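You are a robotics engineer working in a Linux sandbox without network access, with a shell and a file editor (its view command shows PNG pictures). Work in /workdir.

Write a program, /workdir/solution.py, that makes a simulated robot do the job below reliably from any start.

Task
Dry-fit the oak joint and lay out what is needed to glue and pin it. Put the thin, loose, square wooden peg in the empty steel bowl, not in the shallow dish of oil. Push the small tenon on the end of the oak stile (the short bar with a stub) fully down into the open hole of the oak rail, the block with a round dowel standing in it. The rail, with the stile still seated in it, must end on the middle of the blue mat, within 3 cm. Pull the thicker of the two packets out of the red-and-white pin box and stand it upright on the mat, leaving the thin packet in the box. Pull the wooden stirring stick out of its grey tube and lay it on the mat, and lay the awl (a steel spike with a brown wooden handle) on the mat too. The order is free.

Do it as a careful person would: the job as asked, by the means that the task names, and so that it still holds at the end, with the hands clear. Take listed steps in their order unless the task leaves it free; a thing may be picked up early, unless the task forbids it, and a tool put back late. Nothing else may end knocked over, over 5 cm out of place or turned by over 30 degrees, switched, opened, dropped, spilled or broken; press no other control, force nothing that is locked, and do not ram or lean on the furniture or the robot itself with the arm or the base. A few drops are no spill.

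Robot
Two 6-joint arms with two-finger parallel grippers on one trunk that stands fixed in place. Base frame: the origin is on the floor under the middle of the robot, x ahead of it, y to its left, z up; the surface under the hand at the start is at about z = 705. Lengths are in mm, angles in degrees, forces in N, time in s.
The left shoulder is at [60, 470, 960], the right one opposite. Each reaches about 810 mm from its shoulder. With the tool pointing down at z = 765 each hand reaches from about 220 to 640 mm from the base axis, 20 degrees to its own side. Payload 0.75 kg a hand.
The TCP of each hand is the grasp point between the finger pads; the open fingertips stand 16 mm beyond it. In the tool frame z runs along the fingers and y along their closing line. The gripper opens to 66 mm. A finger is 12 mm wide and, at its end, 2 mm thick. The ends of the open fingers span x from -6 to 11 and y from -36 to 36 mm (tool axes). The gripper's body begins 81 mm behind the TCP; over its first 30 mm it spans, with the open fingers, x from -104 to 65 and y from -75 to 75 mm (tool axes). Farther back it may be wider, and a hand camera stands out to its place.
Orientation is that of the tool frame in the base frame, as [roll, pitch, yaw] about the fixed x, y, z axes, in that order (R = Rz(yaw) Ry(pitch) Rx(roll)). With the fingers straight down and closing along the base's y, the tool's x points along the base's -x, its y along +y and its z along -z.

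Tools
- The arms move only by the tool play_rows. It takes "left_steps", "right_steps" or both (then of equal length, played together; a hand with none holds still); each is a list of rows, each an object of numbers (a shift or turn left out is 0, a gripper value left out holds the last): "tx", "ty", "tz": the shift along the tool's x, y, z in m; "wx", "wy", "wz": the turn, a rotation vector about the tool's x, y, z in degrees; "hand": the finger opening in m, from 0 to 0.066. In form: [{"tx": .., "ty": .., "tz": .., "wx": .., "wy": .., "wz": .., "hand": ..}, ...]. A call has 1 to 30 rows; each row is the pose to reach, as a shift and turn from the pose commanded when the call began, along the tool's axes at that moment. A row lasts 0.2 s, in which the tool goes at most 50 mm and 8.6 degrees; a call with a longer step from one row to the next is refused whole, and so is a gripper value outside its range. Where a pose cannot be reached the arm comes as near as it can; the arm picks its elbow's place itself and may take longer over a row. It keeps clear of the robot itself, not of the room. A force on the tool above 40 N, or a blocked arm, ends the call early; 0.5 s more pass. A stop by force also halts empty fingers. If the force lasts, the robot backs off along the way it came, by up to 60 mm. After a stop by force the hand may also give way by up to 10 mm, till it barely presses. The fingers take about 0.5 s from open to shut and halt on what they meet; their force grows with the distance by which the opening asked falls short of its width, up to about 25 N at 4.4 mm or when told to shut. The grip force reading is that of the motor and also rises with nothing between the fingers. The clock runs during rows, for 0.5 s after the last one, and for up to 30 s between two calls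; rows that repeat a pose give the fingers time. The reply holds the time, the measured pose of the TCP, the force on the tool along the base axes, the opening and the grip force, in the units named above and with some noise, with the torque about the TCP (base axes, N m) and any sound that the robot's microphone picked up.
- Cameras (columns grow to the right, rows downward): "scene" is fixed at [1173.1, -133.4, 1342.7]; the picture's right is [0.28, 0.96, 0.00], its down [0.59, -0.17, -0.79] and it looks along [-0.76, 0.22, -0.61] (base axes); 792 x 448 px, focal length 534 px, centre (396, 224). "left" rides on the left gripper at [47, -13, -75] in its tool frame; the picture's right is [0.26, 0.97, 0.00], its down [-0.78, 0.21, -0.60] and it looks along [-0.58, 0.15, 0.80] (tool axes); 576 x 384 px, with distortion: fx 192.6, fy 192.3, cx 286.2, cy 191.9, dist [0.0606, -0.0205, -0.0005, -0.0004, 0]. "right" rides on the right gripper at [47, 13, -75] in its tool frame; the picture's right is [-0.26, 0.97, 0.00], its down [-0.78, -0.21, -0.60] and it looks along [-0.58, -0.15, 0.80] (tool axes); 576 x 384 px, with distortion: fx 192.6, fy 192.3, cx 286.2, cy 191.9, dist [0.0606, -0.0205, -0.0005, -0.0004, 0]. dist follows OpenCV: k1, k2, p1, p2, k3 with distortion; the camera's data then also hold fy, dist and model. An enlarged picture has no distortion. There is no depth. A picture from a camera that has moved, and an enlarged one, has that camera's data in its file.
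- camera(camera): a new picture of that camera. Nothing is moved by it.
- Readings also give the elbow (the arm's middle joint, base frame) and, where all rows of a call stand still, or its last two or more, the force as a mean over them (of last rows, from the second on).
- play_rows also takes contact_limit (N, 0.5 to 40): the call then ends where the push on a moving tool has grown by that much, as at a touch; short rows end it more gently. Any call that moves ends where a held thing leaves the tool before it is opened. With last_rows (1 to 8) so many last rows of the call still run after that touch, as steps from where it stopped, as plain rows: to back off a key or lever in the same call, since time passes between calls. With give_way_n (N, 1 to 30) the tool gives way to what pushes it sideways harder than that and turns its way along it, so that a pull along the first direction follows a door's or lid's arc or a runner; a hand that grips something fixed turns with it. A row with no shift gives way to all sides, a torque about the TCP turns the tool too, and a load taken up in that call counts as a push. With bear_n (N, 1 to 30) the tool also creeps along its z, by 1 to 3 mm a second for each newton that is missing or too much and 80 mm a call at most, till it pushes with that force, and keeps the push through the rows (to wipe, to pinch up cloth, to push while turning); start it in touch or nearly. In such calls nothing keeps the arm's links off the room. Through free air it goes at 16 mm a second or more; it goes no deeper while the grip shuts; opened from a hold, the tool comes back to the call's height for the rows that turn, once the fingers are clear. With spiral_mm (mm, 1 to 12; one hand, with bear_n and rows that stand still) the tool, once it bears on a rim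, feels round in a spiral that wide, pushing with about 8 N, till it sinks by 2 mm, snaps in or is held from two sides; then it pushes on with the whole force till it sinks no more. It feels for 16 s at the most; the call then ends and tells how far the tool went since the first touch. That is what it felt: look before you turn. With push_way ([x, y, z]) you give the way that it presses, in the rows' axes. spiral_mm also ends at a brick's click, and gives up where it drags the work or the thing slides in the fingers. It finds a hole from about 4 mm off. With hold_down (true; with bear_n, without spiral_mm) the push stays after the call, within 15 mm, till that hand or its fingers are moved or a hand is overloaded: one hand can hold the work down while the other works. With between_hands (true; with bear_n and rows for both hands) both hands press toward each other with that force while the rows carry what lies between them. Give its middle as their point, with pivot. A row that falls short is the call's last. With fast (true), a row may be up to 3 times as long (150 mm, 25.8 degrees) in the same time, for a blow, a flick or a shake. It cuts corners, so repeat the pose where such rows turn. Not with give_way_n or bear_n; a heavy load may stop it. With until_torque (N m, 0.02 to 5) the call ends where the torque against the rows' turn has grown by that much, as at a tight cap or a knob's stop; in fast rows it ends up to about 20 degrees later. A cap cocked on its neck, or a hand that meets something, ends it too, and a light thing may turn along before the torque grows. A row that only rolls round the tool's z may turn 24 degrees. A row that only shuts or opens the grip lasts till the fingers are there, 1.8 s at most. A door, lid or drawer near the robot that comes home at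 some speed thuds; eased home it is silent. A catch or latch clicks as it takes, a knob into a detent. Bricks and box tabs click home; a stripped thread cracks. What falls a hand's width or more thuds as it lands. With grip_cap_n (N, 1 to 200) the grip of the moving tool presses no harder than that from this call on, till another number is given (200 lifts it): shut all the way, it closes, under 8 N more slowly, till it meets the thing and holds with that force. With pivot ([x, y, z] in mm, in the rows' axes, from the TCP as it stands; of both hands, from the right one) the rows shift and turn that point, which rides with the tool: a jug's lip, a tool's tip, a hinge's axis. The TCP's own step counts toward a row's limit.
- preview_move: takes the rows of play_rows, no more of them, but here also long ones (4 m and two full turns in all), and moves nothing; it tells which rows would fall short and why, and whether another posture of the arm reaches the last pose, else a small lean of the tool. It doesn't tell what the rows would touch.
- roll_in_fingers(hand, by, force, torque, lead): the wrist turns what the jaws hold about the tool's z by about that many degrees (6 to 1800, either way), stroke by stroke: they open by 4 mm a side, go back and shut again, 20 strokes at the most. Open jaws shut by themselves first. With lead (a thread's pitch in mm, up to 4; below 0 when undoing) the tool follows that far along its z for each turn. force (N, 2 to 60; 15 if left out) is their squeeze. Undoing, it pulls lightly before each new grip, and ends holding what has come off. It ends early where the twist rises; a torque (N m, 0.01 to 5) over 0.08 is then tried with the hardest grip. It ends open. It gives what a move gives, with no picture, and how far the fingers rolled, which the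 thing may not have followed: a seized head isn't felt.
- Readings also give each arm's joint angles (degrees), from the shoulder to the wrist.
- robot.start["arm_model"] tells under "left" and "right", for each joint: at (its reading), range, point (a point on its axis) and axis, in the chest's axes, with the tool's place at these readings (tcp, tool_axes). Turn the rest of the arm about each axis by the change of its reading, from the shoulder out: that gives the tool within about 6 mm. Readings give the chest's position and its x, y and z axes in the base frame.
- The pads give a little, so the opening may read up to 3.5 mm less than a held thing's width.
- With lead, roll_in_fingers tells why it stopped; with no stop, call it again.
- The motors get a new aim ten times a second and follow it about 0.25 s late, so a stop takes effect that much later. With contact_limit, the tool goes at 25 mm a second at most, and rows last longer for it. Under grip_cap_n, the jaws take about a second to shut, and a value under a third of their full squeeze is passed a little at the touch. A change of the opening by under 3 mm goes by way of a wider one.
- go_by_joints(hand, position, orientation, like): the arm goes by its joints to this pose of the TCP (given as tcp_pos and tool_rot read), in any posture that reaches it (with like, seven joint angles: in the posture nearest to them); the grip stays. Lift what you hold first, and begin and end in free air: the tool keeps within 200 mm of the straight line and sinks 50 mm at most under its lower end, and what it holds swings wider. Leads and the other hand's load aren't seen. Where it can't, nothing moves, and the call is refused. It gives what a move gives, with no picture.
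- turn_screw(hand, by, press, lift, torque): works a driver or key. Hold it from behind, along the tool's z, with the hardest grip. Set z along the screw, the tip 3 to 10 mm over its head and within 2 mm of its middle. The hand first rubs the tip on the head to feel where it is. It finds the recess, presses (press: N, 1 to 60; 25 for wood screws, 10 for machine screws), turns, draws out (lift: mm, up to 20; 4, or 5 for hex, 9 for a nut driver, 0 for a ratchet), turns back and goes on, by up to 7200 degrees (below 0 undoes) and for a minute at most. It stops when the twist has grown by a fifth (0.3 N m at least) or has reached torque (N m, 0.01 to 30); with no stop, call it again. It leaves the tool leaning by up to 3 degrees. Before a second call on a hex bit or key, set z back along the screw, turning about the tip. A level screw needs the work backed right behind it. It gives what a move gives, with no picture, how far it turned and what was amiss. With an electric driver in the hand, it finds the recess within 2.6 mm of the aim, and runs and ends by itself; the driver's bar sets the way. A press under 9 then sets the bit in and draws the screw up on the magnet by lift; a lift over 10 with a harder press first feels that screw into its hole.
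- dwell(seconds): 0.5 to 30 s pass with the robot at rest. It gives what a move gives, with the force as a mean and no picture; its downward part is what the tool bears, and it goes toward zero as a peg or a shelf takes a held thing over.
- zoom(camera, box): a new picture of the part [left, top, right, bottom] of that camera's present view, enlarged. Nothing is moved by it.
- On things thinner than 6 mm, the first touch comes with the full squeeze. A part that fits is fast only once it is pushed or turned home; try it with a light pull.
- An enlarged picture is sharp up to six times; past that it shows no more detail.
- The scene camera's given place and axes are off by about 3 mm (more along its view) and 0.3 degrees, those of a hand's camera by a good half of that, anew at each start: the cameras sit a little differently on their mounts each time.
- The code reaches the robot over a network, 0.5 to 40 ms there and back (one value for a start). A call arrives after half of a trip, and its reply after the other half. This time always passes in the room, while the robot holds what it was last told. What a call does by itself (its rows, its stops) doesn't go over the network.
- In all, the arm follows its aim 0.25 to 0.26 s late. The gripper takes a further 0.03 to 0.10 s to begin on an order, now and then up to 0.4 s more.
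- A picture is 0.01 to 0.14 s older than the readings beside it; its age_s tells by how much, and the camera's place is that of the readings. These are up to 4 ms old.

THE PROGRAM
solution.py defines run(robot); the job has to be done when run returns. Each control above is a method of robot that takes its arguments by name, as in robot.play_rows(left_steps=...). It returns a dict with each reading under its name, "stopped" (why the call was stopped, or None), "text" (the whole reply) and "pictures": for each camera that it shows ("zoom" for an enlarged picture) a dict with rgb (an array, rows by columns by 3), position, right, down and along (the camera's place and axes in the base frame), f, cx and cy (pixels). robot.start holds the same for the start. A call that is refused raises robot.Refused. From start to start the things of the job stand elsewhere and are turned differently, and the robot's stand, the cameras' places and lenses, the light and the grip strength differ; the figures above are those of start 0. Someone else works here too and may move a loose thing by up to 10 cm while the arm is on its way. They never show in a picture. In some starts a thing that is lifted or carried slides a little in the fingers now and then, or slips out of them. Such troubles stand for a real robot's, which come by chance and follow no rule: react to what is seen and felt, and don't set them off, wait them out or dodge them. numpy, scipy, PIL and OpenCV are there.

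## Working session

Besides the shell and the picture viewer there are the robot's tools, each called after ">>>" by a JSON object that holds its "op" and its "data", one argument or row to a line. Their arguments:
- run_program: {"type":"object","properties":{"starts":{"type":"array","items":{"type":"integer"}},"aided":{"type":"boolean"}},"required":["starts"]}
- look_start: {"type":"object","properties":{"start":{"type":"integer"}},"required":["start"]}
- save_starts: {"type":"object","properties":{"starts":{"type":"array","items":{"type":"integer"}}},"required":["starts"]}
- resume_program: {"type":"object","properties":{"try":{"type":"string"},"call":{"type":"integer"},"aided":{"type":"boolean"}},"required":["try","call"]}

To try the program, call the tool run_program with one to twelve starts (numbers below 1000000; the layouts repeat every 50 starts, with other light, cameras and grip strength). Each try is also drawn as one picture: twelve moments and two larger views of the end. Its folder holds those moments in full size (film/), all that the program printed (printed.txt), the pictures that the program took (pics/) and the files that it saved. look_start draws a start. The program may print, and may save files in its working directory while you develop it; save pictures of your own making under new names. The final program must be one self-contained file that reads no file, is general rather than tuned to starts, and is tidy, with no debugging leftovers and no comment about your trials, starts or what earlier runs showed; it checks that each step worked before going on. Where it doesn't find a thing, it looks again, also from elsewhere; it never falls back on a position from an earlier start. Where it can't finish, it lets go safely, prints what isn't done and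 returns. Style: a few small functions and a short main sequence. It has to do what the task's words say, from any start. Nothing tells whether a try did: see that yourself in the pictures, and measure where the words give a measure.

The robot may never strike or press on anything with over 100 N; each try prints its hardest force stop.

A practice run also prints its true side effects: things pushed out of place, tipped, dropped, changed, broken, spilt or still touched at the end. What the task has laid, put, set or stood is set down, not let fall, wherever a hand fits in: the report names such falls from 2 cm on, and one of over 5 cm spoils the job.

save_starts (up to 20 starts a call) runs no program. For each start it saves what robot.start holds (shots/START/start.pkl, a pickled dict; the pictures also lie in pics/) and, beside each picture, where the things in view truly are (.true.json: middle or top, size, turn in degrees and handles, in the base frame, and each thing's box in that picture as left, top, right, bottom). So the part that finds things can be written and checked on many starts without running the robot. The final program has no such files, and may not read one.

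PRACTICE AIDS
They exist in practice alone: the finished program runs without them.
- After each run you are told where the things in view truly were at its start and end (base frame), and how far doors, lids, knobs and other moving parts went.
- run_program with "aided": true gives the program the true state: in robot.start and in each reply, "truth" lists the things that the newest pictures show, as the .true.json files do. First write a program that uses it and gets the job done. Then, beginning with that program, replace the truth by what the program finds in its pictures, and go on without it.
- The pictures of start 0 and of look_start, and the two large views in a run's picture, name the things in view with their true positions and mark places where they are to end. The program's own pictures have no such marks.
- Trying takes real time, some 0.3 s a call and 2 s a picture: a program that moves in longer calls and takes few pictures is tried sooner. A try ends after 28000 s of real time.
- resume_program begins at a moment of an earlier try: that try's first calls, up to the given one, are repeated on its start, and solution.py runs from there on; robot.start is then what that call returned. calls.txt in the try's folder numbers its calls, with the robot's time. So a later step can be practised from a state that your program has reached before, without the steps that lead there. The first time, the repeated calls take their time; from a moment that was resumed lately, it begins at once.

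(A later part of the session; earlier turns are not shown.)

>>> {"op": "run_program", "data": {
  "starts": [1,2,3,6,7,9,13,18,19,32],
  "aided": true
}}

```text
start 1: the program ran to its end; ended at 58 s after 42 calls; force stops 0; side effects: none; picture: runs/007_start1/film.png
truly, at the start (base frame, mm): square oak peg middle [403.0, -111.0, 750.0], turned -86.0 degrees; steel parts dish middle [312.0, 121.0, 728.0], turned 106.0 degrees; tenoned oak stile middle [323.0, -230.0, 720.0], turned -90.0 degrees; rail mortise top [414.0, -122.0, 717.0], turned -90.0 degrees; dowelled oak rail middle [414.0, -82.0, 725.0], turned -90.0 degrees; top side of the mat top [580.0, -160.0, 709.0], turned -90.0 degrees; thick pin packet middle [578.0, 114.0, 752.0], turned -90.0 degrees; stirring stick middle [435.0, 240.0, 808.0], turned -90.0 degrees; marking awl middle [692.0, 267.0, 725.0], turned -145.0 degrees; tight dowel middle [414.0, -42.0, 761.0], slid to 0.0 (shut 0.0, open 20.0); stick holder middle [420.0, 240.0, 760.0], turned -90.0 degrees; non-slip mat middle [580.0, -160.0, 707.0], turned -90.0 degrees; thin pin packet middle [610.0, 75.0, 763.0], turned -90.0 degrees; panel pin box middle [590.0, 100.0, 742.0], turned -90.0 degrees
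truly, at the end (base frame, mm): square oak peg middle [403.0, -111.0, 750.0], turned -86.0 degrees; steel parts dish middle [312.0, 121.0, 728.0], turned 106.0 degrees; tenoned oak stile middle [323.0, -230.0, 720.0], turned -90.0 degrees; dowelled oak rail middle [414.0, -82.0, 725.0], turned -90.0 degrees; top side of the mat top [580.0, -160.0, 709.0], turned -90.0 degrees; thick pin packet middle [578.0, 114.0, 752.0], turned -90.0 degrees; stirring stick middle [435.0, 240.0, 808.0], turned -90.0 degrees; marking awl middle [692.0, 267.0, 725.0], turned -145.0 degrees; tight dowel middle [414.0, -42.0, 761.0], slid to 0.0 (shut 0.0, open 20.0); non-slip mat middle [580.0, -160.0, 707.0], turned -90.0 degrees; abrasives drawer middle [454.0, -263.0, 551.0], slid to 0.0 (shut 0.0, open 380.0); stick holder middle [420.0, 240.0, 760.0], turned -90.0 degrees; glue brush middle [670.0, -460.0, 713.0], turned 8.0 degrees
truly, parts that move: tight dowel slides from 0 (shut) to 20 (open) mm: 0 at the start, 0 to 0 on the way, 0 at the end; sander switch turns from -12 (shut) to 12 (open) degrees: -12 at the start, -12 to -12 on the way, -12 at the end; moisture meter key slides from 0 (shut) to 2 (open) mm: -0 at the start, -0 to -0 on the way, -0 at the end; abrasives drawer slides from 0 (shut) to 380 (open) mm: 0 at the start, 0 to 0 on the way, 0 at the end
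     slide left miss [-0.6  0.  -1.3] [ 0.1 -0.4 -0. ] at [599.4 300.  898.7] lead [ 0.1 -2.8  0.3  0.2 -0.7 -0.2] F [18.4, -4.7, -2.7] 
[27 35s]     travel left miss [ 1.2 -0.5  0.3] [ 0.1  0.2 -0.3] at [421.2 419.5 900.3] lead [-0.2 -2.3  0.3 -0.1  0.2 -0. ] F [12.6, -1.8, -5.3] 
[28 36s]     slide left miss [0.9 0.2 1.2] [-0.2  0.4  0.3] at [420.9 420.2 926.2] lead [-0.  -2.1 -0.7 -0.1  0.3  0.2] F [1.3, -0.5, -9.2] 
[29 37s]     slide left miss [ 0.1 -0.9  0.2] [ 0.1 -0.  -0. ] at [420.1 419.1 900.2] lead [-0.  -0.2  0.2 -0.1 -0.3 -0. ] F [2.0, 0.2, 6.8] 
[30 38s]     slide left miss [ 0.6 -0.2 -0.3] [-0.1 -0.  -0.1] at [445.6 419.8 899.7] lead [-0.1 -0.3 -0.6  0.1  0.1 -0. ] F [-14.6, 1.1, -2.1] 
[31 39s]     slide left miss [ 0.3  0.  -0.8] [ 0.1 -0.1 -0.1] at [420.3 420.  899.2] lead [ 0.1 -2.2  0.2 -0.1 -0.3  0.2] F [15.3, -1.2, -1.9] 
[32 42s]     travel left miss [ 1.6  0.2 -2.1] [-0.2 -0.1  0.1] at [ 301.6  470.2 1037.9] lead [ 0.1 -1.9  0.1 -0.   0.5  0.3] F [11.9, -0.8, 3.4] 
[33 46s]     travel right miss [ 0.6 -1.3 -0.9] [-0.1 -0.4  0.2] at [ 560.6 -231.3  879.1] lead [ 0.3 -0.3 -0.5 -0.5 -0.8  0.8] F [-14.1, -8.1, 2.6] 
[34 47s]     slide right miss [-0.2  1.2 -0.3] [0.2 0.1 0.4] at [ 559.8 -228.8  904.7] lead [ 0.3 -2.6 -0.9 -0.   0.3  0.4] F [-2.7, -2.7, -10.2] 
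[35 48s]     slide right miss [ 0.4  0.5 -1.2] [-0.1 -0.2  0.2] at [ 560.4 -229.5  878.8] lead [-0.2 -0.4  0.4 -0.  -0.5  0.3] F [5.0, 2.5, 6.9] 
[36 49s]     slide right miss [-0.2 -0.3 -2. ] [ 0.1 -0.2  0.1] at [ 584.8 -230.3  878. ] lead [-0.2 -0.3 -0.9 -0.   0.1  0.1] F [-17.4, -8.5, 0.1] 
[37 50s]     slide right miss [0.7 0.1 0.5] [-0.2 -0.2  0. ] at [ 560.7 -229.9  880.5] lead [ 0.1 -2.7  0.6  0.1 -0.8 -0.1] F [18.0, 8.8, -3.4] 
[38 53s]     travel right miss [0.5 2.  2.6] [0.1 0.4 0.3] at [ 330.5 -328.   862.6] lead [-0.1  0.2  0.3  0.1 -0.4 -0.1] F [4.3, 0.7, 7.1] 
[39 54s]     slide right miss [ 0.3 -0.1  0.6] [ 0.1  0.2 -0.3] at [ 330.3 -330.1  885.6] lead [-0.1 -1.6 -0.7 -0.3  0.2  0. ] F [-2.8, -0.3, -10.7] 
[40 56s]     slide right miss [-0.3  0.   1.8] [-0.1  0.5  0.1] at [ 329.7 -330.   861.8] lead [ 0.   0.4 -0.1 -0.1 -0.1 -0.4] F [3.9, 0.9, 7.1] 
[41 57s]     slide right miss [-3.4 -0.2 -1.4] [ 0.2 -0.5 -0.1] at [ 351.6 -330.2  858.6] lead [-0.2  0.3 -1.1 -0.1 -0.  -0.3] F [-13.8, -5.0, -1.2] 
[42 58s]     slide right miss [ 0.8 -0.1  1.4] [-0.1 -0.2 -0.1] at [ 330.8 -330.1  861.4] lead [ 0.2 -1.8  0.5 -0.1 -0.9  0.1] F [13.1, 5.3, -2.7] 
calls 42 sim 57.9 cpu 2

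start 2: the program ran to its end; ended at 57 s after 42 calls; force stops 0; side effects: none; picture: runs/007_start2/film.png
truly, at the start (base frame, mm): square oak peg middle [315.0, -55.0, 750.0], turned -86.0 degrees; steel parts dish middle [458.0, 92.0, 728.0], turned 105.0 degrees; tenoned oak stile middle [372.0, -230.0, 720.0], turned -90.0 degrees; rail mortise top [326.0, -66.0, 717.0], turned -90.0 degrees; dowelled oak rail middle [326.0, -26.0, 725.0], turned -90.0 degrees; top side of the mat top [630.0, -160.0, 709.0], turned -90.0 degrees; thick pin packet middle [628.0, 114.0, 752.0], turned -90.0 degrees; stirring stick middle [485.0, 240.0, 808.0], turned -90.0 degrees; marking awl middle [704.0, 357.0, 725.0], turned 70.0 degrees; stick holder middle [470.0, 240.0, 760.0], turned -90.0 degrees; tight dowel middle [326.0, 14.0, 761.0], slid to 0.0 (shut 0.0, open 20.0); panel pin box middle [640.0, 100.0, 742.0], turned -90.0 degrees; thin pin packet middle [660.0, 75.0, 763.0], turned -90.0 degrees
truly, at the end (base frame, mm): square oak peg middle [315.0, -55.0, 750.0], turned -86.0 degrees; steel parts dish middle [458.0, 92.0, 728.0], turned 105.0 degrees; tenoned oak stile middle [372.0, -230.0, 720.0], turned -90.0 degrees; rail mortise top [326.0, -66.0, 717.0], turned -90.0 degrees; dowelled oak rail middle [326.0, -26.0, 725.0], turned -90.0 degrees; top side of the mat top [630.0, -160.0, 709.0], turned -90.0 degrees; thick pin packet middle [628.0, 114.0, 752.0], turned -90.0 degrees; stirring stick middle [485.0, 240.0, 808.0], turned -90.0 degrees; marking awl middle [704.0, 357.0, 725.0], turned 70.0 degrees; tight dowel middle [326.0, 14.0, 761.0], slid to 0.0 (shut 0.0, open 20.0); abrasives drawer middle [504.0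, -263.0, 551.0], slid to 0.0 (shut 0.0, open 380.0); non-slip mat middle [630.0, -160.0, 707.0], turned -90.0 degrees; stick holder middle [470.0, 240.0, 760.0], turned -90.0 degrees; glue brush middle [720.0, -460.0, 713.0], turned 8.0 degrees
truly, parts that move: tight dowel slides from 0 (shut) to 20 (open) mm: 0 at the start, 0 to 0 on the way, 0 at the end; moisture meter key slides from 0 (shut) to 2 (open) mm: -0 at the start, -0 to -0 on the way, -0 at the end; abrasives drawer slides from 0 (shut) to 380 (open) mm: 0 at the start, 0 to 0 on the way, 0 at the end
[26 32s]     slide left miss [-0.3  0.9  1.4] [-0.3 -0.2 -0.1] at [599.7 300.9 901.4] lead [ 0.4 -2.5  0.3 -0.9 -0.8  1.2] F [19.0, -4.8, -2.4] 
[27 34s]     travel left miss [1.  1.5 1.2] [ 0.4  0.3 -0.4] at [421.  421.5 901.2] lead [-0.1 -2.   0.2 -0.3  0.3  0.1] F [13.6, -3.6, -2.8] 
[28 35s]     slide left miss [ 0.4 -0.9  0.7] [-0.1  0.1  0.1] at [420.4 419.1 925.7] lead [ 0.1 -2.  -0.6  0.1  0.2  0.1] F [0.0, 0.0, -9.7] 
[29 36s]     slide left miss [-0.1  0.7  0.4] [-0.1  0.   0.1] at [419.9 420.7 900.4] lead [ 0.  -0.1  0.2 -0.3 -0.4 -0.1] F [2.3, -1.9, 5.6] 
[30 38s]     slide left miss [-0.4  0.9 -1. ] [ 0.3 -0.1 -0.2] at [444.6 420.9 899. ] lead [-0.2 -0.1 -0.9  0.   0.3 -0.2] F [-13.7, 2.3, -1.7] 
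[31 39s]     slide left miss [ 0.6 -0.3  1.4] [0.2 0.1 0.1] at [420.6 419.7 901.4] lead [ 0.  -1.9  0.3  0.4 -0.4 -0.1] F [15.9, -0.6, -0.8] 
[32 41s]     travel left miss [-0.5 -1.8 -0.5] [-0.4  0.   0.1] at [ 299.5  468.2 1039.5] lead [-0.2 -1.4  0.1 -0.   0.2  0. ] F [11.3, -0.1, 3.1] 
[33 45s]     travel right miss [ 0.3 -0.4  0.1] [ 0.  -0.1  0.2] at [ 560.3 -230.4  880.1] lead [ 0.2 -0.2 -0.7 -0.4 -0.5  0.7] F [-13.9, -6.5, 2.0] 
[34 46s]     slide right miss [-0.2  1.1  0.5] [0.1 0.  0.2] at [ 559.8 -228.9  905.5] lead [ 0.1 -2.5 -0.7  0.   0.   0. ] F [0.1, -0.4, -9.4] 
[35 47s]     slide right miss [-1.3 -0.6 -1. ] [-0.1 -0.2  0. ] at [ 558.7 -230.6  879. ] lead [-0.2 -0.1 -0.1  0.  -0.3 -0.1] F [2.2, 1.3, 6.7] 
[36 48s]     slide right miss [-0.5  0.2 -0.9] [-0.2 -0.3  0.2] at [ 584.5 -229.8  879.1] lead [-0.3 -0.2 -0.7  0.7 -0.3 -0.5] F [-16.3, -6.6, 0.2] 
[37 50s]     slide right miss [-0.2 -0.8 -0.4] [-0.1 -0.1  0.2] at [ 559.8 -230.8  879.6] lead [ 0.2 -2.6  0.1 -0.1 -0.4  0.3] F [17.0, 7.6, -3.5] 
[38 52s]     travel right miss [0.2 0.2 1. ] [0.1 0.4 0.1] at [ 330.2 -329.8  861. ] lead [ 0.2  0.2 -0.   0.1 -0.  -0. ] F [0.4, 1.0, 6.9] 
[39 54s]     slide right miss [ 0.3  0.3 -1.3] [0.1 0.1 0. ] at [ 330.3 -329.7  883.7] lead [ 0.2 -1.9 -0.8 -0.3  0.5  0.3] F [0.6, 0.4, -10.3] 
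[40 55s]     slide right miss [ 0.  -0.2  1. ] [-0.1  0.2 -0.1] at [ 330.  -330.2  861. ] lead [ 0.2  0.1  0.1 -0.1 -0.3  0. ] F [1.4, 1.0, 6.0] 
[41 56s]     slide right miss [ 0.3  0.3 -0.3] [-0.1 -0.1  0. ] at [ 355.3 -329.7  859.7] lead [-0.2 -0.1 -0.5  0.3 -0.  -0.4] F [-11.0, -4.8, 0.3] 
[42 57s]     slide right miss [ 0.5  0.3 -0.1] [ 0.  -0.2 -0.2] at [ 330.5 -329.7  859.9] lead [ 0.2 -2.   0.4  0.3 -0.5  0. ] F [12.9, 5.1, -4.3] 
calls 42 sim 57.0 cpu 2

start 3: the program ran to its end; ended at 56 s after 42 calls; force stops 0; side effects: none; picture: runs/007_start3/film.png
truly, at the start (base frame, mm): square oak peg middle [426.0, -144.0, 750.0], turned -86.0 degrees; steel parts dish middle [373.0, 139.0, 728.0], turned 88.0 degrees; tenoned oak stile middle [322.0, -230.0, 720.0], turned -90.0 degrees; rail mortise top [437.0, -155.0, 717.0], turned -90.0 degrees; dowelled oak rail middle [437.0, -115.0, 725.0], turned -90.0 degrees; top side of the mat top [580.0, -160.0, 709.0], turned -90.0 degrees; thick pin packet middle [578.0, 114.0, 752.0], turned -90.0 degrees; stirring stick middle [435.0, 240.0, 808.0], turned -90.0 degrees; marking awl middle [660.0, 349.0, 725.0], turned -174.0 degrees; tight dowel middle [437.0, -75.0, 761.0], slid to 0.0 (shut 0.0, open 20.0); non-slip mat middle [580.0, -160.0, 707.0], turned -90.0 degrees; stick holder middle [420.0, 240.0, 760.0], turned -90.0 degrees; thin pin packet middle [610.0, 75.0, 763.0], turned -90.0 degrees; panel pin box middle [590.0, 100.0, 742.0], turned -90.0 degrees; abrasives drawer middle [454.0, -263.0, 551.0], slid to 0.0 (shut 0.0, open 380.0); glue brush middle [670.0, -460.0, 713.0], turned 8.0 degrees
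truly, at the end (base frame, mm): square oak peg middle [426.0, -144.0, 750.0], turned -86.0 degrees; steel parts dish middle [373.0, 139.0, 728.0], turned 88.0 degrees; tenoned oak stile middle [322.0, -230.0, 720.0], turned -90.0 degrees; rail mortise top [437.0, -155.0, 717.0], turned -90.0 degrees; dowelled oak rail middle [437.0, -115.0, 725.0], turned -90.0 degrees; top side of the mat top [580.0, -160.0, 709.0], turned -90.0 degrees; thick pin packet middle [578.0, 114.0, 752.0], turned -90.0 degrees; stirring stick middle [435.0, 240.0, 808.0], turned -90.0 degrees; marking awl middle [660.0, 349.0, 725.0], turned -174.0 degrees; tight dowel middle [437.0, -75.0, 761.0], slid to 0.0 (shut 0.0, open 20.0); non-slip mat middle [580.0, -160.0, 707.0], turned -90.0 degrees; abrasives drawer middle [454.0, -263.0, 551.0], slid to 0.0 (shut 0.0, open 380.0); stick holder middle [420.0, 240.0, 760.0], turned -90.0 degrees; glue brush middle [670.0, -460.0, 713.0], turned 8.0 degrees
truly, parts that move: tight dowel slides from 0 (shut) to 20 (open) mm: 0 at the start, 0 to 0 on the way, 0 at the end; abrasives drawer slides from 0 (shut) to 380 (open) mm: 0 at the start, 0 to 0 on the way, 0 at the end; sander switch turns from -12 (shut) to 12 (open) degrees: -12 at the start, -12 to -12 on the way, -12 at the end; moisture meter key slides from 0 (shut) to 2 (open) mm: -0 at the start, -0 to -0 on the way, -0 at the end; marking drawer slides from 0 (shut) to 380 (open) mm: 0 at the start, 0 to 0 on the way, 0 at the end
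 
[26 31s]     slide left miss [1.5 0.5 0.7] [-0.2  0.1  0.2] at [601.5 300.5 900.7] lead [ 0.3 -2.8  0.5 -1.  -0.4  1.1] F [20.0, -5.6, -1.7] 
[27 34s]     travel left miss [0.8 2.  1.2] [ 0.4  0.4 -0.2] at [420.8 422.  901.2] lead [ 0.  -2.   0.  -0.3  0.4 -0. ] F [15.5, -4.1, -3.6] 
[28 35s]     slide left miss [-1.   0.5 -0.6] [ 0.2 -0.1 -0.2] at [419.  420.5 924.4] lead [ 0.1 -1.9 -1.   0.4  0.4  0.2] F [-1.1, 0.2, -10.0] 
[29 36s]     slide left miss [-0.1  0.   0.3] [-0.2  0.1  0.2] at [419.9 420.  900.3] lead [-0.  -0.1  0.1  0.2 -0.3  0.3] F [2.6, -0.7, 6.3] 
[30 37s]     slide left miss [-0.7  0.3 -1.7] [-0.2 -0.  -0.2] at [444.3 420.3 898.3] lead [-0.  -0.2 -1.  -0.4  0.4  0.2] F [-15.3, 1.3, -1.4] 
[31 38s]     slide left miss [1.  1.7 0.8] [ 0.2  0.2 -0.2] at [421.  421.7 900.8] lead [ 0.4 -2.   0.2 -0.2 -0.2  0.5] F [15.9, -0.8, -1.0] 
[32 40s]     travel left miss [-0.3 -2.5  0. ] [-0.1  0.3  0.1] at [ 299.7  467.5 1040. ] lead [-0.7 -1.2 -0.   0.1  0.3 -0.3] F [12.9, -0.8, 5.0] 
[33 45s]     travel right miss [-0.7 -1.3 -3.1] [-0.2 -0.5  0. ] at [ 559.3 -231.3  876.9] lead [ 0.2 -0.4 -0.9  0.  -0.5  0. ] F [-14.0, -9.0, 2.1] 
[34 46s]     slide right miss [-2.2  1.7  0.7] [0.5 0.1 0.2] at [ 557.8 -228.3  905.7] lead [ 0.1 -2.2 -1.3 -0.6  0.4  0.6] F [-3.6, -0.2, -9.9] 
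[35 47s]     slide right miss [ 0.4 -0.2 -3.2] [-0.1 -0.1  0. ] at [ 560.4 -230.2  876.8] lead [-0.1 -0.5  0.2 -0.2 -0.   0.2] F [3.0, 2.3, 6.2] 
[36 48s]     slide right miss [-1.4 -0.8 -3. ] [-0.  -0.2  0.1] at [ 583.6 -230.8  877. ] lead [-0.1 -0.2 -1.3  0.3  0.4 -0.3] F [-17.2, -8.3, 0.1] 
[37 49s]     slide right miss [ 0.3 -0.8  1.3] [0.  0.  0.2] at [ 560.3 -230.8  881.3] lead [ 0.3 -2.4  0.2 -0.5 -0.5  0.7] F [17.6, 8.2, -2.4] 
[38 52s]     travel right miss [-0.5  0.5  1.4] [-0.  -0.   0.2] at [ 329.5 -329.5  861.4] lead [ 0.1  0.1  0.2  0.2 -0.6 -0.1] F [3.7, 1.1, 7.0] 
[39 53s]     slide right miss [0.1 0.3 0. ] [ 0.1  0.  -0.2] at [ 330.1 -329.7  885. ] lead [-0.1 -1.8 -0.6  0.1  0.1  0.1] F [-2.9, 0.3, -9.9] 
[40 54s]     slide right miss [ 0.7 -0.4  1.8] [0.  0.3 0.1] at [ 330.7 -330.4  861.8] lead [ 0.2  0.2  0.1 -0.2 -0.3 -0. ] F [4.5, 1.0, 7.1] 
[41 55s]     slide right miss [-2.3 -0.8 -1.4] [ 0.1 -0.1 -0.1] at [ 352.7 -330.8  858.6] lead [-0.1  0.2 -1.2  0.1  0.4 -0.2] F [-13.1, -4.3, -0.6] 
[42 56s]     slide right miss [1.3 0.3 0.8] [-0.   0.3 -0.1] at [ 331.3 -329.7  860.8] lead [ 0.2 -1.7  0.3 -0.1 -0.2  0.1] F [13.7, 5.1, -2.1] 
calls 42 sim 56.5 cpu 2

start 6: the program ran to its end; ended at 56 s after 42 calls; force stops 0; side effects: none; picture: runs/007_start6/film.png
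truly, at the start (base frame, mm): square oak peg middle [412.0, -155.0, 750.0], turned -86.0 degrees; steel parts dish middle [395.0, 34.0, 728.0], turned -3.0 degrees; tenoned oak stile middle [322.0, -280.0, 720.0], turned -90.0 degrees; rail mortise top [423.0, -166.0, 717.0], turned -90.0 degrees; dowelled oak rail middle [423.0, -126.0, 725.0], turned -90.0 degrees; top side of the mat top [580.0, -210.0, 709.0], turned -90.0 degrees; thick pin packet middle [578.0, 64.0, 752.0], turned -90.0 degrees; stirring stick middle [435.0, 190.0, 808.0], turned -90.0 degrees; marking awl middle [544.0, 270.0, 725.0], turned -80.0 degrees; stick holder middle [420.0, 190.0, 760.0], turned -90.0 degrees; tight dowel middle [423.0, -86.0, 761.0], slid to 0.0 (shut 0.0, open 20.0); non-slip mat middle [580.0, -210.0, 707.0], turned -90.0 degrees; thin pin packet middle [610.0, 25.0, 763.0], turned -90.0 degrees; panel pin box middle [590.0, 50.0, 742.0], turned -90.0 degrees; glue brush middle [670.0, -510.0, 713.0], turned 8.0 degrees
truly, at the end (base frame, mm): square oak peg middle [412.0, -155.0, 750.0], turned -86.0 degrees; steel parts dish middle [395.0, 34.0, 728.0], turned -3.0 degrees; tenoned oak stile middle [322.0, -280.0, 720.0], turned -90.0 degrees; rail mortise top [423.0, -166.0, 717.0], turned -90.0 degrees; dowelled oak rail middle [423.0, -126.0, 725.0], turned -90.0 degrees; top side of the mat top [580.0, -210.0, 709.0], turned -90.0 degrees; thick pin packet middle [578.0, 64.0, 752.0], turned -90.0 degrees; stirring stick middle [435.0, 190.0, 808.0], turned -90.0 degrees; marking awl middle [544.0, 270.0, 725.0], turned -80.0 degrees; tight dowel middle [423.0, -86.0, 761.0], slid to 0.0 (shut 0.0, open 20.0); non-slip mat middle [580.0, -210.0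, 707.0], turned -90.0 degrees; abrasives drawer middle [454.0, -313.0, 551.0], slid to 0.0 (shut 0.0, open 380.0); stick holder middle [420.0, 190.0, 760.0], turned -90.0 degrees; glue brush middle [670.0, -510.0, 713.0], turned 8.0 degrees
truly, parts that move: tight dowel slides from 0 (shut) to 20 (open) mm: 0 at the start, 0 to 0 on the way, 0 at the end; moisture meter key slides from 0 (shut) to 2 (open) mm: -0 at the start, -0 to -0 on the way, -0 at the end; abrasives drawer slides from 0 (shut) to 380 (open) mm: 0 at the start, 0 to 0 on the way, 0 at the end
6 31s]     slide left miss [-1.2 -0.3 -1.1] [ 0.1  0.  -0.3] at [598.8 299.7 898.9] lead [ 0.  -2.5 -0.2  0.1  0.   0.2] F [19.8, -5.6, -2.3] 
[27 33s]     travel left miss [ 0.3  1.7 -0.2] [ 0.4  0.3 -0.2] at [420.3 421.7 899.8] lead [-0.1 -2.  -0.2  0.2  0.6 -0.1] F [14.2, -2.9, -3.6] 
[28 34s]     slide left miss [-0.9  0.4 -0.9] [ 0.1 -0.3  0.1] at [419.1 420.4 924.1] lead [ 0.1 -2.1 -0.8  0.4  0.3 -0. ] F [-1.3, 1.2, -9.4] 
[29 36s]     slide left miss [ 0.4 -0.9  0.8] [-0.3  0.   0.1] at [420.4 419.1 900.8] lead [-0.1 -0.2  0.4  0.  -0.6 -0.1] F [3.2, -0.7, 6.6] 
[30 37s]     slide left miss [-0.3  0.9 -0.7] [-0.  -0.   0.1] at [444.7 420.9 899.3] lead [-0.  -0.1 -0.9 -0.2  0.3 -0.2] F [-15.4, 0.7, -2.0] 
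[31 38s]     slide left miss [ 1.9  0.6 -0.2] [ 0.3 -0.1  0.1] at [421.9 420.6 899.8] lead [ 0.1 -2.4  0.6  0.2 -0.4 -0.1] F [16.5, -2.2, -1.1] 
[32 40s]     travel left miss [0.3 0.6 0.4] [ 0.2  0.2 -0.1] at [ 300.3  470.6 1040.4] lead [-0.2 -1.4  0.4  0.4  0.2  0.3] F [14.0, -0.4, 4.5] 
[33 44s]     travel right miss [ 1.1 -1.7  1.4] [ 0.  -0.1 -0.1] at [ 561.1 -231.7  881.4] lead [ 0.4 -0.1 -0.6 -0.9 -0.6  1. ] F [-11.9, -7.3, 3.7] 
[34 45s]     slide right miss [-1.4  1.7  1.7] [0.2 0.  0.2] at [ 558.6 -228.3  906.7] lead [ 0.2 -2.3 -0.9  0.  -0.1  0.1] F [0.0, 0.2, -9.1] 
[35 46s]     slide right miss [ 0.6 -0.3 -0.3] [ 0.  -0.2  0. ] at [ 560.6 -230.3  879.7] lead [-0.1 -0.3  0.4 -0.5 -0.6  0.5] F [2.4, 1.5, 6.0] 
[36 48s]     slide right miss [-0.1 -0.9 -0.3] [ 0.1  0.  -0.1] at [ 584.9 -230.9  879.7] lead [ 0.  -0.1 -1.  -0.3  0.3  0.3] F [-14.9, -6.1, 0.4] 
[37 49s]     slide right miss [ 0.4 -0.4  0.5] [ 0.1 -0.2  0.1] at [ 560.4 -230.4  880.5] lead [ 0.3 -2.6  0.4 -0.8 -0.7  0.9] F [17.0, 7.7, -3.8] 
[38 52s]     travel right miss [0.4 1.4 0.1] [0.1 0.2 0.3] at [ 330.4 -328.6  860.1] lead [ 0.1 -0.2  0.2  0.1 -0.1  0. ] F [1.1, 0.9, 6.7] 
[39 53s]     slide right miss [ 0.  -0.7 -0.7] [-0.   0.3  0. ] at [ 330.  -330.7  884.3] lead [-0.1 -1.6 -1.  -0.2  0.6  0.3] F [0.0, 0.2, -10.2] 
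[40 54s]     slide right miss [0.4 0.7 2.1] [-0.1  0.1  0.1] at [ 330.4 -329.3  862.1] lead [-0.   0.1  0.4  0.3 -0.7  0.1] F [1.0, -0.8, 7.2] 
[41 55s]     slide right miss [-1.2  0.4 -0.3] [ 0.2 -0.1  0.1] at [ 353.8 -329.6  859.7] lead [-0.2  0.1 -0.8  0.1  0.1  0. ] F [-11.8, -5.6, -0.7] 
[42 56s]     slide right miss [1.5 0.2 0.4] [ 0.  -0.2  0. ] at [ 331.5 -329.8  860.4] lead [ 0.3 -2.1  0.6 -0.2 -0.7  0.3] F [13.3, 5.5, -3.8] 
calls 42 sim 56.1 cpu 2

start 7: the program ran to its end; ended at 57 s after 42 calls; force stops 0; side effects: none; picture: runs/007_start7/film.png
truly, at the start (base frame, mm): square oak peg middle [340.0, -150.0, 750.0], turned -86.0 degrees; steel parts dish middle [364.0, 124.0, 728.0], turned 162.0 degrees; tenoned oak stile middle [322.0, -230.0, 720.0], turned -90.0 degrees; rail mortise top [351.0, -161.0, 717.0], turned -90.0 degrees; dowelled oak rail middle [351.0, -121.0, 725.0], turned -90.0 degrees; top side of the mat top [580.0, -160.0, 709.0], turned -90.0 degrees; thick pin packet middle [578.0, 114.0, 752.0], turned -90.0 degrees; stirring stick middle [435.0, 240.0, 808.0], turned -90.0 degrees; marking awl middle [630.0, 370.0, 725.0], turned 23.0 degrees; tight dowel middle [351.0, -81.0, 761.0], slid to 0.0 (shut 0.0, open 20.0); stick holder middle [420.0, 240.0, 760.0], turned -90.0 degrees; non-slip mat middle [580.0, -160.0, 707.0], turned -90.0 degrees; thin pin packet middle [610.0, 75.0, 763.0], turned -90.0 degrees; panel pin box middle [590.0, 100.0, 742.0], turned -90.0 degrees
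truly, at the end (base frame, mm): square oak peg middle [340.0, -150.0, 750.0], turned -86.0 degrees; steel parts dish middle [364.0, 124.0, 728.0], turned 162.0 degrees; tenoned oak stile middle [322.0, -230.0, 720.0], turned -90.0 degrees; rail mortise top [351.0, -161.0, 717.0], turned -90.0 degrees; dowelled oak rail middle [351.0, -121.0, 725.0], turned -90.0 degrees; top side of the mat top [580.0, -160.0, 709.0], turned -90.0 degrees; thick pin packet middle [578.0, 114.0, 752.0], turned -90.0 degrees; stirring stick middle [435.0, 240.0, 808.0], turned -90.0 degrees; marking awl middle [630.0, 370.0, 725.0], turned 23.0 degrees; tight dowel middle [351.0, -81.0, 761.0], slid to 0.0 (shut 0.0, open 20.0); non-slip mat middle [580.0, -160.0, 707.0], turned -90.0 degrees; abrasives drawer middle [454.0, -263.0, 551.0], slid to 0.0 (shut 0.0, open 380.0); stick holder middle [420.0, 240.0, 760.0], turned -90.0 degrees; glue brush middle [670.0, -460.0, 713.0], turned 8.0 degrees
truly, parts that move: tight dowel slides from 0 (shut) to 20 (open) mm: 0 at the start, 0 to 0 on the way, 0 at the end; sander switch turns from -12 (shut) to 12 (open) degrees: -12 at the start, -12 to -12 on the way, -12 at the end; moisture meter key slides from 0 (shut) to 2 (open) mm: -0 at the start, -0 to -0 on the way, -0 at the end; abrasives drawer slides from 0 (shut) to 380 (open) mm: 0 at the start, 0 to 0 on the way, 0 at the end
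26 31s]     slide left miss [-0.8 -1.1 -0.8] [ 0.2 -0.1 -0.5] at [599.2 298.9 899.2] lead [-0.1 -2.6  0.1  0.4 -0.3 -0.1] F [18.5, -5.4, -3.0] 
[27 34s]     travel left miss [ 0.9  0.7 -0.2] [0.1 0.3 0.1] at [420.9 420.7 899.8] lead [-0.  -2.2  0.1 -0.2  0.5 -0.2] F [16.2, -2.1, -4.2] 
[28 35s]     slide left miss [ 0.3  0.1 -0.1] [-0.   0.1 -0.3] at [420.3 420.1 924.9] lead [ 0.2 -2.2 -0.8  0.1  0.4  0.1] F [-0.2, 0.4, -9.7] 
[29 36s]     slide left miss [-0.1 -0.6 -0.3] [-0.   0.1 -0.3] at [419.9 419.4 899.7] lead [ 0.1 -0.1  0.  -0.1 -0.1  0.4] F [1.8, 0.1, 6.1] 
[30 37s]     slide left miss [ 0.2  0.5 -0.3] [-0.   0.1 -0.3] at [445.2 420.5 899.7] lead [-0.1 -0.1 -0.8 -0.2  0.3  0.2] F [-14.9, 0.5, -1.8] 
[31 38s]     slide left miss [ 0.9 -0.2 -0.8] [ 0.1  0.1 -0.3] at [420.9 419.8 899.2] lead [ 0.1 -2.2  0.2 -0.1 -0.1  0.4] F [15.6, -1.1, -1.7] 
[32 41s]     travel left miss [-0.7 -0.9  1.7] [-0.2  0.1  0.2] at [ 299.3  469.1 1041.7] lead [-0.2 -1.3  0.3  0.  -0.2  0. ] F [11.9, -1.0, 5.3] 
[33 45s]     travel right miss [-0.1 -0.9 -2.3] [ 0.1 -0.2 -0. ] at [ 559.9 -230.9  877.7] lead [ 0.3 -0.3 -0.9 -0.7 -0.2  0.7] F [-13.0, -7.3, 2.9] 
[34 46s]     slide right miss [ 0.3  2.2 -0.1] [0.4 0.1 0. ] at [ 560.3 -227.8  904.9] lead [ 0.2 -2.7 -0.7 -0.5  0.2  0.4] F [-0.7, -1.2, -9.2] 
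[35 47s]     slide right miss [ 0.1 -0.5 -3.2] [-0.1 -0.2 -0.1] at [ 560.1 -230.5  876.8] lead [-0.1 -0.5  0.1 -0.4 -0.1  0.2] F [2.5, 2.1, 5.5] 
[36 48s]     slide right miss [ 0.1  0.2 -1.8] [-0.1 -0.2 -0.1] at [ 585.1 -229.8  878.2] lead [-0.2 -0.4 -0.7  0.3 -0.  -0.4] F [-16.0, -6.8, 1.3] 
[37 49s]     slide right miss [ 0.5  0.2 -0.8] [-0.3 -0.  -0.1] at [ 560.5 -229.8  879.2] lead [ 0.  -2.8  0.3  0.6 -0.3 -0.7] F [16.8, 7.9, -4.2] 
[38 52s]     travel right miss [-0.3  1.1  0.8] [0.3 0.1 0.4] at [ 329.7 -328.9  860.8] lead [ 0.1 -0.   0.2 -0.  -0.3  0.2] F [1.2, 2.2, 6.0] 
[39 53s]     slide right miss [-0.4 -0.4 -0.1] [0.  0.2 0. ] at [ 329.6 -330.4  884.9] lead [-0.  -1.5 -0.9 -0.2  0.4  0.2] F [0.3, 1.2, -9.4] 
[40 54s]     slide right miss [-0.  -0.1  1.2] [0.  0.2 0. ] at [ 330.  -330.1  861.2] lead [ 0.1  0.1  0.1  0.1 -0.3  0.2] F [2.6, 1.3, 6.9] 
[41 55s]     slide right miss [-1.5  0.2 -0.4] [-0.1 -0.3  0. ] at [ 353.5 -329.8  859.6] lead [-0.3  0.  -0.7  0.3 -0.1 -0.4] F [-11.7, -5.3, -0.6] 
[42 56s]     slide right miss [0.8 0.4 0.2] [ 0.  -0.1  0. ] at [ 330.8 -329.6  860.2] lead [ 0.2 -2.   0.4  0.3 -0.5  0.2] F [12.9, 5.5, -3.4] 
calls 42 sim 56.5 cpu 2

start 9: the program ran to its end; ended at 56 s after 42 calls; force stops 0; side effects: none; picture: runs/007_start9/film.png
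truly, at the start (base frame, mm): square oak peg middle [261.0, -86.0, 750.0], turned -86.0 degrees; steel parts dish middle [343.0, 133.0, 728.0], turned -96.0 degrees; tenoned oak stile middle [322.0, -180.0, 720.0], turned -90.0 degrees; rail mortise top [272.0, -97.0, 717.0], turned -90.0 degrees; dowelled oak rail middle [272.0, -57.0, 725.0], turned -90.0 degrees; top side of the mat top [580.0, -110.0, 709.0], turned -90.0 degrees; thick pin packet middle [578.0, 164.0, 752.0], turned -90.0 degrees; stirring stick middle [435.0, 290.0, 808.0], turned -90.0 degrees; marking awl middle [673.0, 364.0, 725.0], turned -136.0 degrees; tight dowel middle [272.0, -17.0, 761.0], slid to 0.0 (shut 0.0, open 20.0); stick holder middle [420.0, 290.0, 760.0], turned -90.0 degrees; thin pin packet middle [610.0, 125.0, 763.0], turned -90.0 degrees; panel pin box middle [590.0, 150.0, 742.0], turned -90.0 degrees; non-slip mat middle [580.0, -110.0, 707.0], turned -90.0 degrees
truly, at the end (base frame, mm): square oak peg middle [261.0, -86.0, 750.0], turned -86.0 degrees; steel parts dish middle [343.0, 133.0, 728.0], turned -96.0 degrees; tenoned oak stile middle [322.0, -180.0, 720.0], turned -90.0 degrees; rail mortise top [272.0, -97.0, 717.0], turned -90.0 degrees; dowelled oak rail middle [272.0, -57.0, 725.0], turned -90.0 degrees; top side of the mat top [580.0, -110.0, 709.0], turned -90.0 degrees; thick pin packet middle [578.0, 164.0, 752.0], turned -90.0 degrees; stirring stick middle [435.0, 290.0, 808.0], turned -90.0 degrees; marking awl middle [673.0, 364.0, 725.0], turned -136.0 degrees; tight dowel middle [272.0, -17.0, 761.0], slid to 0.0 (shut 0.0, open 20.0); abrasives drawer middle [454.0, -213.0, 551.0], slid to 0.0 (shut 0.0, open 380.0); stick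 holder middle [420.0, 290.0, 760.0], turned -90.0 degrees; non-slip mat middle [580.0, -110.0, 707.0], turned -90.0 degrees; glue brush middle [670.0, -410.0, 713.0], turned 8.0 degrees
truly, parts that move: tight dowel slides from 0 (shut) to 20 (open) mm: 0 at the start, 0 to 0 on the way, 0 at the end; sander switch turns from -12 (shut) to 12 (open) degrees: -12 at the start, -12 to -12 on the way, -12 at the end; moisture meter key slides from 0 (shut) to 2 (open) mm: -0 at the start, -0 to -0 on the way, -0 at the end; abrasives drawer slides from 0 (shut) to 380 (open) mm: 0 at the start, 0 to 0 on the way, 0 at the end
1s]     slide left miss [ 0.5  0.  -1.5] [ 0.  -0.2 -0. ] at [600.5 300.  898.5] lead [ 0.2 -2.9  0.4 -0.2 -0.5  0.2] F [20.2, -5.1, -4.0] 
[27 33s]     travel left miss [0.9 0.9 1. ] [ 0.1  0.4 -0.2] at [420.9 420.9 901. ] lead [ 0.  -2.1  0.1 -0.2  0.4  0.1] F [15.8, -2.8, -4.3] 
[28 34s]     slide left miss [-0.6 -0.1 -0.2] [ 0.1  0.  -0.1] at [419.4 419.9 924.8] lead [ 0.1 -2.  -0.9  0.   0.4  0.2] F [-0.3, 0.7, -10.3] 
[29 36s]     slide left miss [-0.4 -0.4  0.4] [0.1 0.2 0.2] at [419.6 419.6 900.4] lead [-0.3  0.1 -0.1  0.3 -0.1 -0.4] F [1.4, -1.9, 6.6] 
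[30 37s]     slide left miss [-0.5  0.  -1.2] [-0.2  0.   0.1] at [444.5 420.  898.8] lead [-0.2 -0.1 -0.9  0.   0.3 -0.3] F [-15.0, 0.5, -0.6] 
[31 38s]     slide left miss [ 1.2  0.4 -0.6] [0.  0.1 0.1] at [421.2 420.4 899.4] lead [ 0.2 -2.2  0.3 -0.2 -0.1  0.2] F [16.7, -2.4, -1.4] 
[32 40s]     travel left miss [ 0.7  2.1 -0.9] [ 0.2  0.  -0.2] at [ 300.7  472.1 1039.1] lead [ 0.2 -1.6  0.2 -0.   0.3  0.7] F [14.2, -1.8, 4.3] 
[33 44s]     travel right miss [ 0.1 -1.3  0. ] [ 0.  -0.2 -0.2] at [ 560.1 -231.3  880. ] lead [ 0.3 -0.1 -0.8 -0.7 -0.5  0.5] F [-12.2, -6.2, 2.7] 
[34 45s]     slide right miss [-0.5  1.8  0.5] [ 0.2 -0.1  0.2] at [ 559.5 -228.2  905.5] lead [ 0.2 -2.6 -0.7 -0.2 -0.1  0.2] F [2.4, -0.3, -9.1] 
[35 46s]     slide right miss [-0.8 -0.6 -1.7] [ 0.  -0.4  0. ] at [ 559.2 -230.6  878.3] lead [-0.1 -0.3  0.1 -0.5 -0.6  0.5] F [1.7, 2.2, 6.3] 
[36 48s]     slide right miss [ 0.1  0.1 -1.7] [-0.  -0.3  0.1] at [ 585.1 -229.9  878.3] lead [-0.2 -0.4 -0.6  0.2 -0.2 -0.1] F [-14.5, -6.5, 0.9] 
[37 49s]     slide right miss [-0.  -1.7 -0.8] [-0.2 -0.3 -0.1] at [ 560.  -231.7  879.2] lead [ 0.3 -2.6  0.2 -0.2 -0.6  0.2] F [15.7, 7.1, -3.8] 
[38 52s]     travel right miss [-2.4  0.3  1.2] [0.  0.3 0.2] at [ 327.6 -329.7  861.2] lead [-0.   0.5 -0.4  0.3 -0.1 -0.3] F [1.0, 0.3, 6.4] 
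[39 53s]     slide right miss [-0.6 -0.3 -0.3] [0.2 0.4 0.2] at [ 329.4 -330.3  884.7] lead [-0.1 -1.4 -1.1  0.1  0.7  0.1] F [0.6, 2.1, -9.4] 
[40 54s]     slide right miss [-0.2 -1.   0.8] [-0.3  0.1  0.2] at [ 329.8 -331.   860.8] lead [ 0.1  0.1  0.   0.2 -0.4  0.1] F [0.4, 1.8, 6.3] 
[41 55s]     slide right miss [-0.1  0.1 -0.8] [-0.1  0.1 -0.2] at [ 354.9 -329.9  859.2] lead [-0.2 -0.  -0.8  0.4  0.4 -0.6] F [-11.1, -4.1, -0.3] 
[42 56s]     slide right miss [-0.4  0.  -0. ] [ 0.  -0.1 -0.3] at [ 329.6 -330.   860. ] lead [ 0.1 -1.8  0.1  0.3 -0.4 -0.1] F [12.2, 5.4, -2.8] 
calls 42 sim 55.9 cpu 2

start 13: the program ran to its end; ended at 57 s after 42 calls; force stops 0; side effects: none; picture: runs/007_start13/film.png
truly, at the start (base frame, mm): square oak peg middle [361.0, -142.0, 750.0], turned -86.0 degrees; steel parts dish middle [346.0, 104.0, 728.0], turned 165.0 degrees; tenoned oak stile middle [322.0, -230.0, 720.0], turned -90.0 degrees; rail mortise top [372.0, -153.0, 717.0], turned -90.0 degrees; dowelled oak rail middle [372.0, -113.0, 725.0], turned -90.0 degrees; top side of the mat top [580.0, -160.0, 709.0], turned -90.0 degrees; thick pin packet middle [578.0, 114.0, 752.0], turned -90.0 degrees; stirring stick middle [435.0, 240.0, 808.0], turned -90.0 degrees; marking awl middle [508.0, 180.0, 725.0], turned 86.0 degrees; tight dowel middle [372.0, -73.0, 761.0], slid to 0.0 (shut 0.0, open 20.0); stick holder middle [420.0, 240.0, 760.0], turned -90.0 degrees; non-slip mat middle [580.0, -160.0, 707.0], turned -90.0 degrees; thin pin packet middle [610.0, 75.0, 763.0], turned -90.0 degrees; panel pin box middle [590.0, 100.0, 742.0], turned -90.0 degrees
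truly, at the end (base frame, mm): square oak peg middle [361.0, -142.0, 750.0], turned -86.0 degrees; steel parts dish middle [346.0, 104.0, 728.0], turned 165.0 degrees; tenoned oak stile middle [322.0, -230.0, 720.0], turned -90.0 degrees; rail mortise top [372.0, -153.0, 717.0], turned -90.0 degrees; dowelled oak rail middle [372.0, -113.0, 725.0], turned -90.0 degrees; top side of the mat top [580.0, -160.0, 709.0], turned -90.0 degrees; thick pin packet middle [578.0, 114.0, 752.0], turned -90.0 degrees; stirring stick middle [435.0, 240.0, 808.0], turned -90.0 degrees; marking awl middle [508.0, 180.0, 725.0], turned 86.0 degrees; tight dowel middle [372.0, -73.0, 761.0], slid to 0.0 (shut 0.0, open 20.0); non-slip mat middle [580.0, -160.0, 707.0], turned -90.0 degrees; abrasives drawer middle [454.0, -263.0, 551.0], slid to 0.0 (shut 0.0, open 380.0); stick holder middle [420.0, 240.0, 760.0], turned -90.0 degrees; glue brush middle [670.0, -460.0, 713.0], turned 8.0 degrees
truly, parts that move: tight dowel slides from 0 (shut) to 20 (open) mm: 0 at the start, 0 to 0 on the way, 0 at the end; moisture meter key slides from 0 (shut) to 2 (open) mm: -0 at the start, -0 to -0 on the way, -0 at the end; sander switch turns from -12 (shut) to 12 (open) degrees: -12 at the start, -12 to -12 on the way, -12 at the end; abrasives drawer slides from 0 (shut) to 380 (open) mm: 0 at the start, 0 to 0 on the way, 0 at the end
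[26 31s]     slide left miss [ 0.2 -0.7 -2.1] [-0.  -0.3 -0. ] at [600.2 299.3 897.9] lead [ 0.1 -3.   0.4 -0.  -0.5 -0. ] F [20.4, -4.8, -4.1] 
[27 34s]     travel left miss [4.5 0.6 1.7] [-0.   0.3 -0.2] at [424.5 420.6 901.7] lead [ 0.1 -2.7  1.1 -0.3 -0.1  0.3] F [16.4, -2.2, -3.7] 
[28 35s]     slide left miss [3.3 0.6 3.7] [ 0.3  0.6 -0.3] at [423.3 420.6 928.7] lead [ 0.2 -2.4 -0.1 -0.1  0.   0.6] F [0.3, 1.3, -10.2] 
[29 36s]     slide left miss [ 0.6 -0.4  1.5] [-0.2  0.   0.3] at [420.6 419.6 901.5] lead [ 0.3 -0.1  0.5 -0.  -0.7  0.4] F [2.8, 0.3, 6.4] 
[30 37s]     slide left miss [-0.1  1.4 -0.6] [ 0.2  0.2 -0.2] at [444.9 421.4 899.4] lead [-0.  -0.  -1.  -0.   0.5  0. ] F [-15.3, 1.6, -2.2] 
[31 38s]     slide left miss [ 0.6  0.5 -1.4] [-0.2  0.1  0.2] at [420.6 420.5 898.6] lead [ 0.4 -2.2  0.1 -0.  -0.   0.3] F [16.6, -0.6, -1.4] 
[32 41s]     travel left miss [-3.   1.2 -1. ] [0.2 0.2 0.3] at [ 297.   471.2 1039. ] lead [-0.  -0.8 -0.6  0.   0.3  0. ] F [14.4, 1.0, 2.8] 
[33 45s]     travel right miss [-1.3 -0.9 -1.2] [-0.1  0.   0.1] at [ 558.7 -230.9  878.8] lead [ 0.1 -0.  -1.3  0.3  0.  -0.3] F [-13.0, -7.6, 3.3] 
[34 46s]     slide right miss [1.6 0.5 0.3] [ 0.3  0.3 -0.1] at [ 561.6 -229.5  905.3] lead [ 0.  -2.7 -1.1 -0.5  0.5  0.5] F [-1.9, 0.8, -10.3] 
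[35 47s]     slide right miss [ 0.5  1.3 -0.3] [-0.1  0.  -0.2] at [ 560.5 -228.7  879.7] lead [-0.  -0.4  0.4 -0.1 -0.4 -0.2] F [3.6, 1.4, 7.0] 
[36 48s]     slide right miss [-0.6  0.6 -1.2] [ 0.  -0.2  0.2] at [ 584.4 -229.4  878.8] lead [-0.2 -0.3 -0.8  0.2 -0.  -0.1] F [-18.0, -7.8, -0.6] 
[37 49s]     slide right miss [ 1.3 -0.3 -1.9] [ 0.  -0.1  0.3] at [ 561.3 -230.3  878.1] lead [ 0.3 -3.   0.4 -0.5 -0.3  0.9] F [19.6, 9.3, -4.6] 
[38 52s]     travel right miss [-2.7  0.2  0. ] [0.3 0.1 0.5] at [ 327.3 -329.8  860. ] lead [ 0.2  0.3 -0.4 -0.2 -0.   0.5] F [3.5, 2.1, 6.6] 
[39 54s]     slide right miss [-1.6 -1.9 -1.2] [-0.   0.  -0.2] at [ 328.4 -331.9  883.8] lead [ 0.  -1.5 -1.2 -0.2  0.4  0.4] F [-1.3, 0.7, -11.0] 
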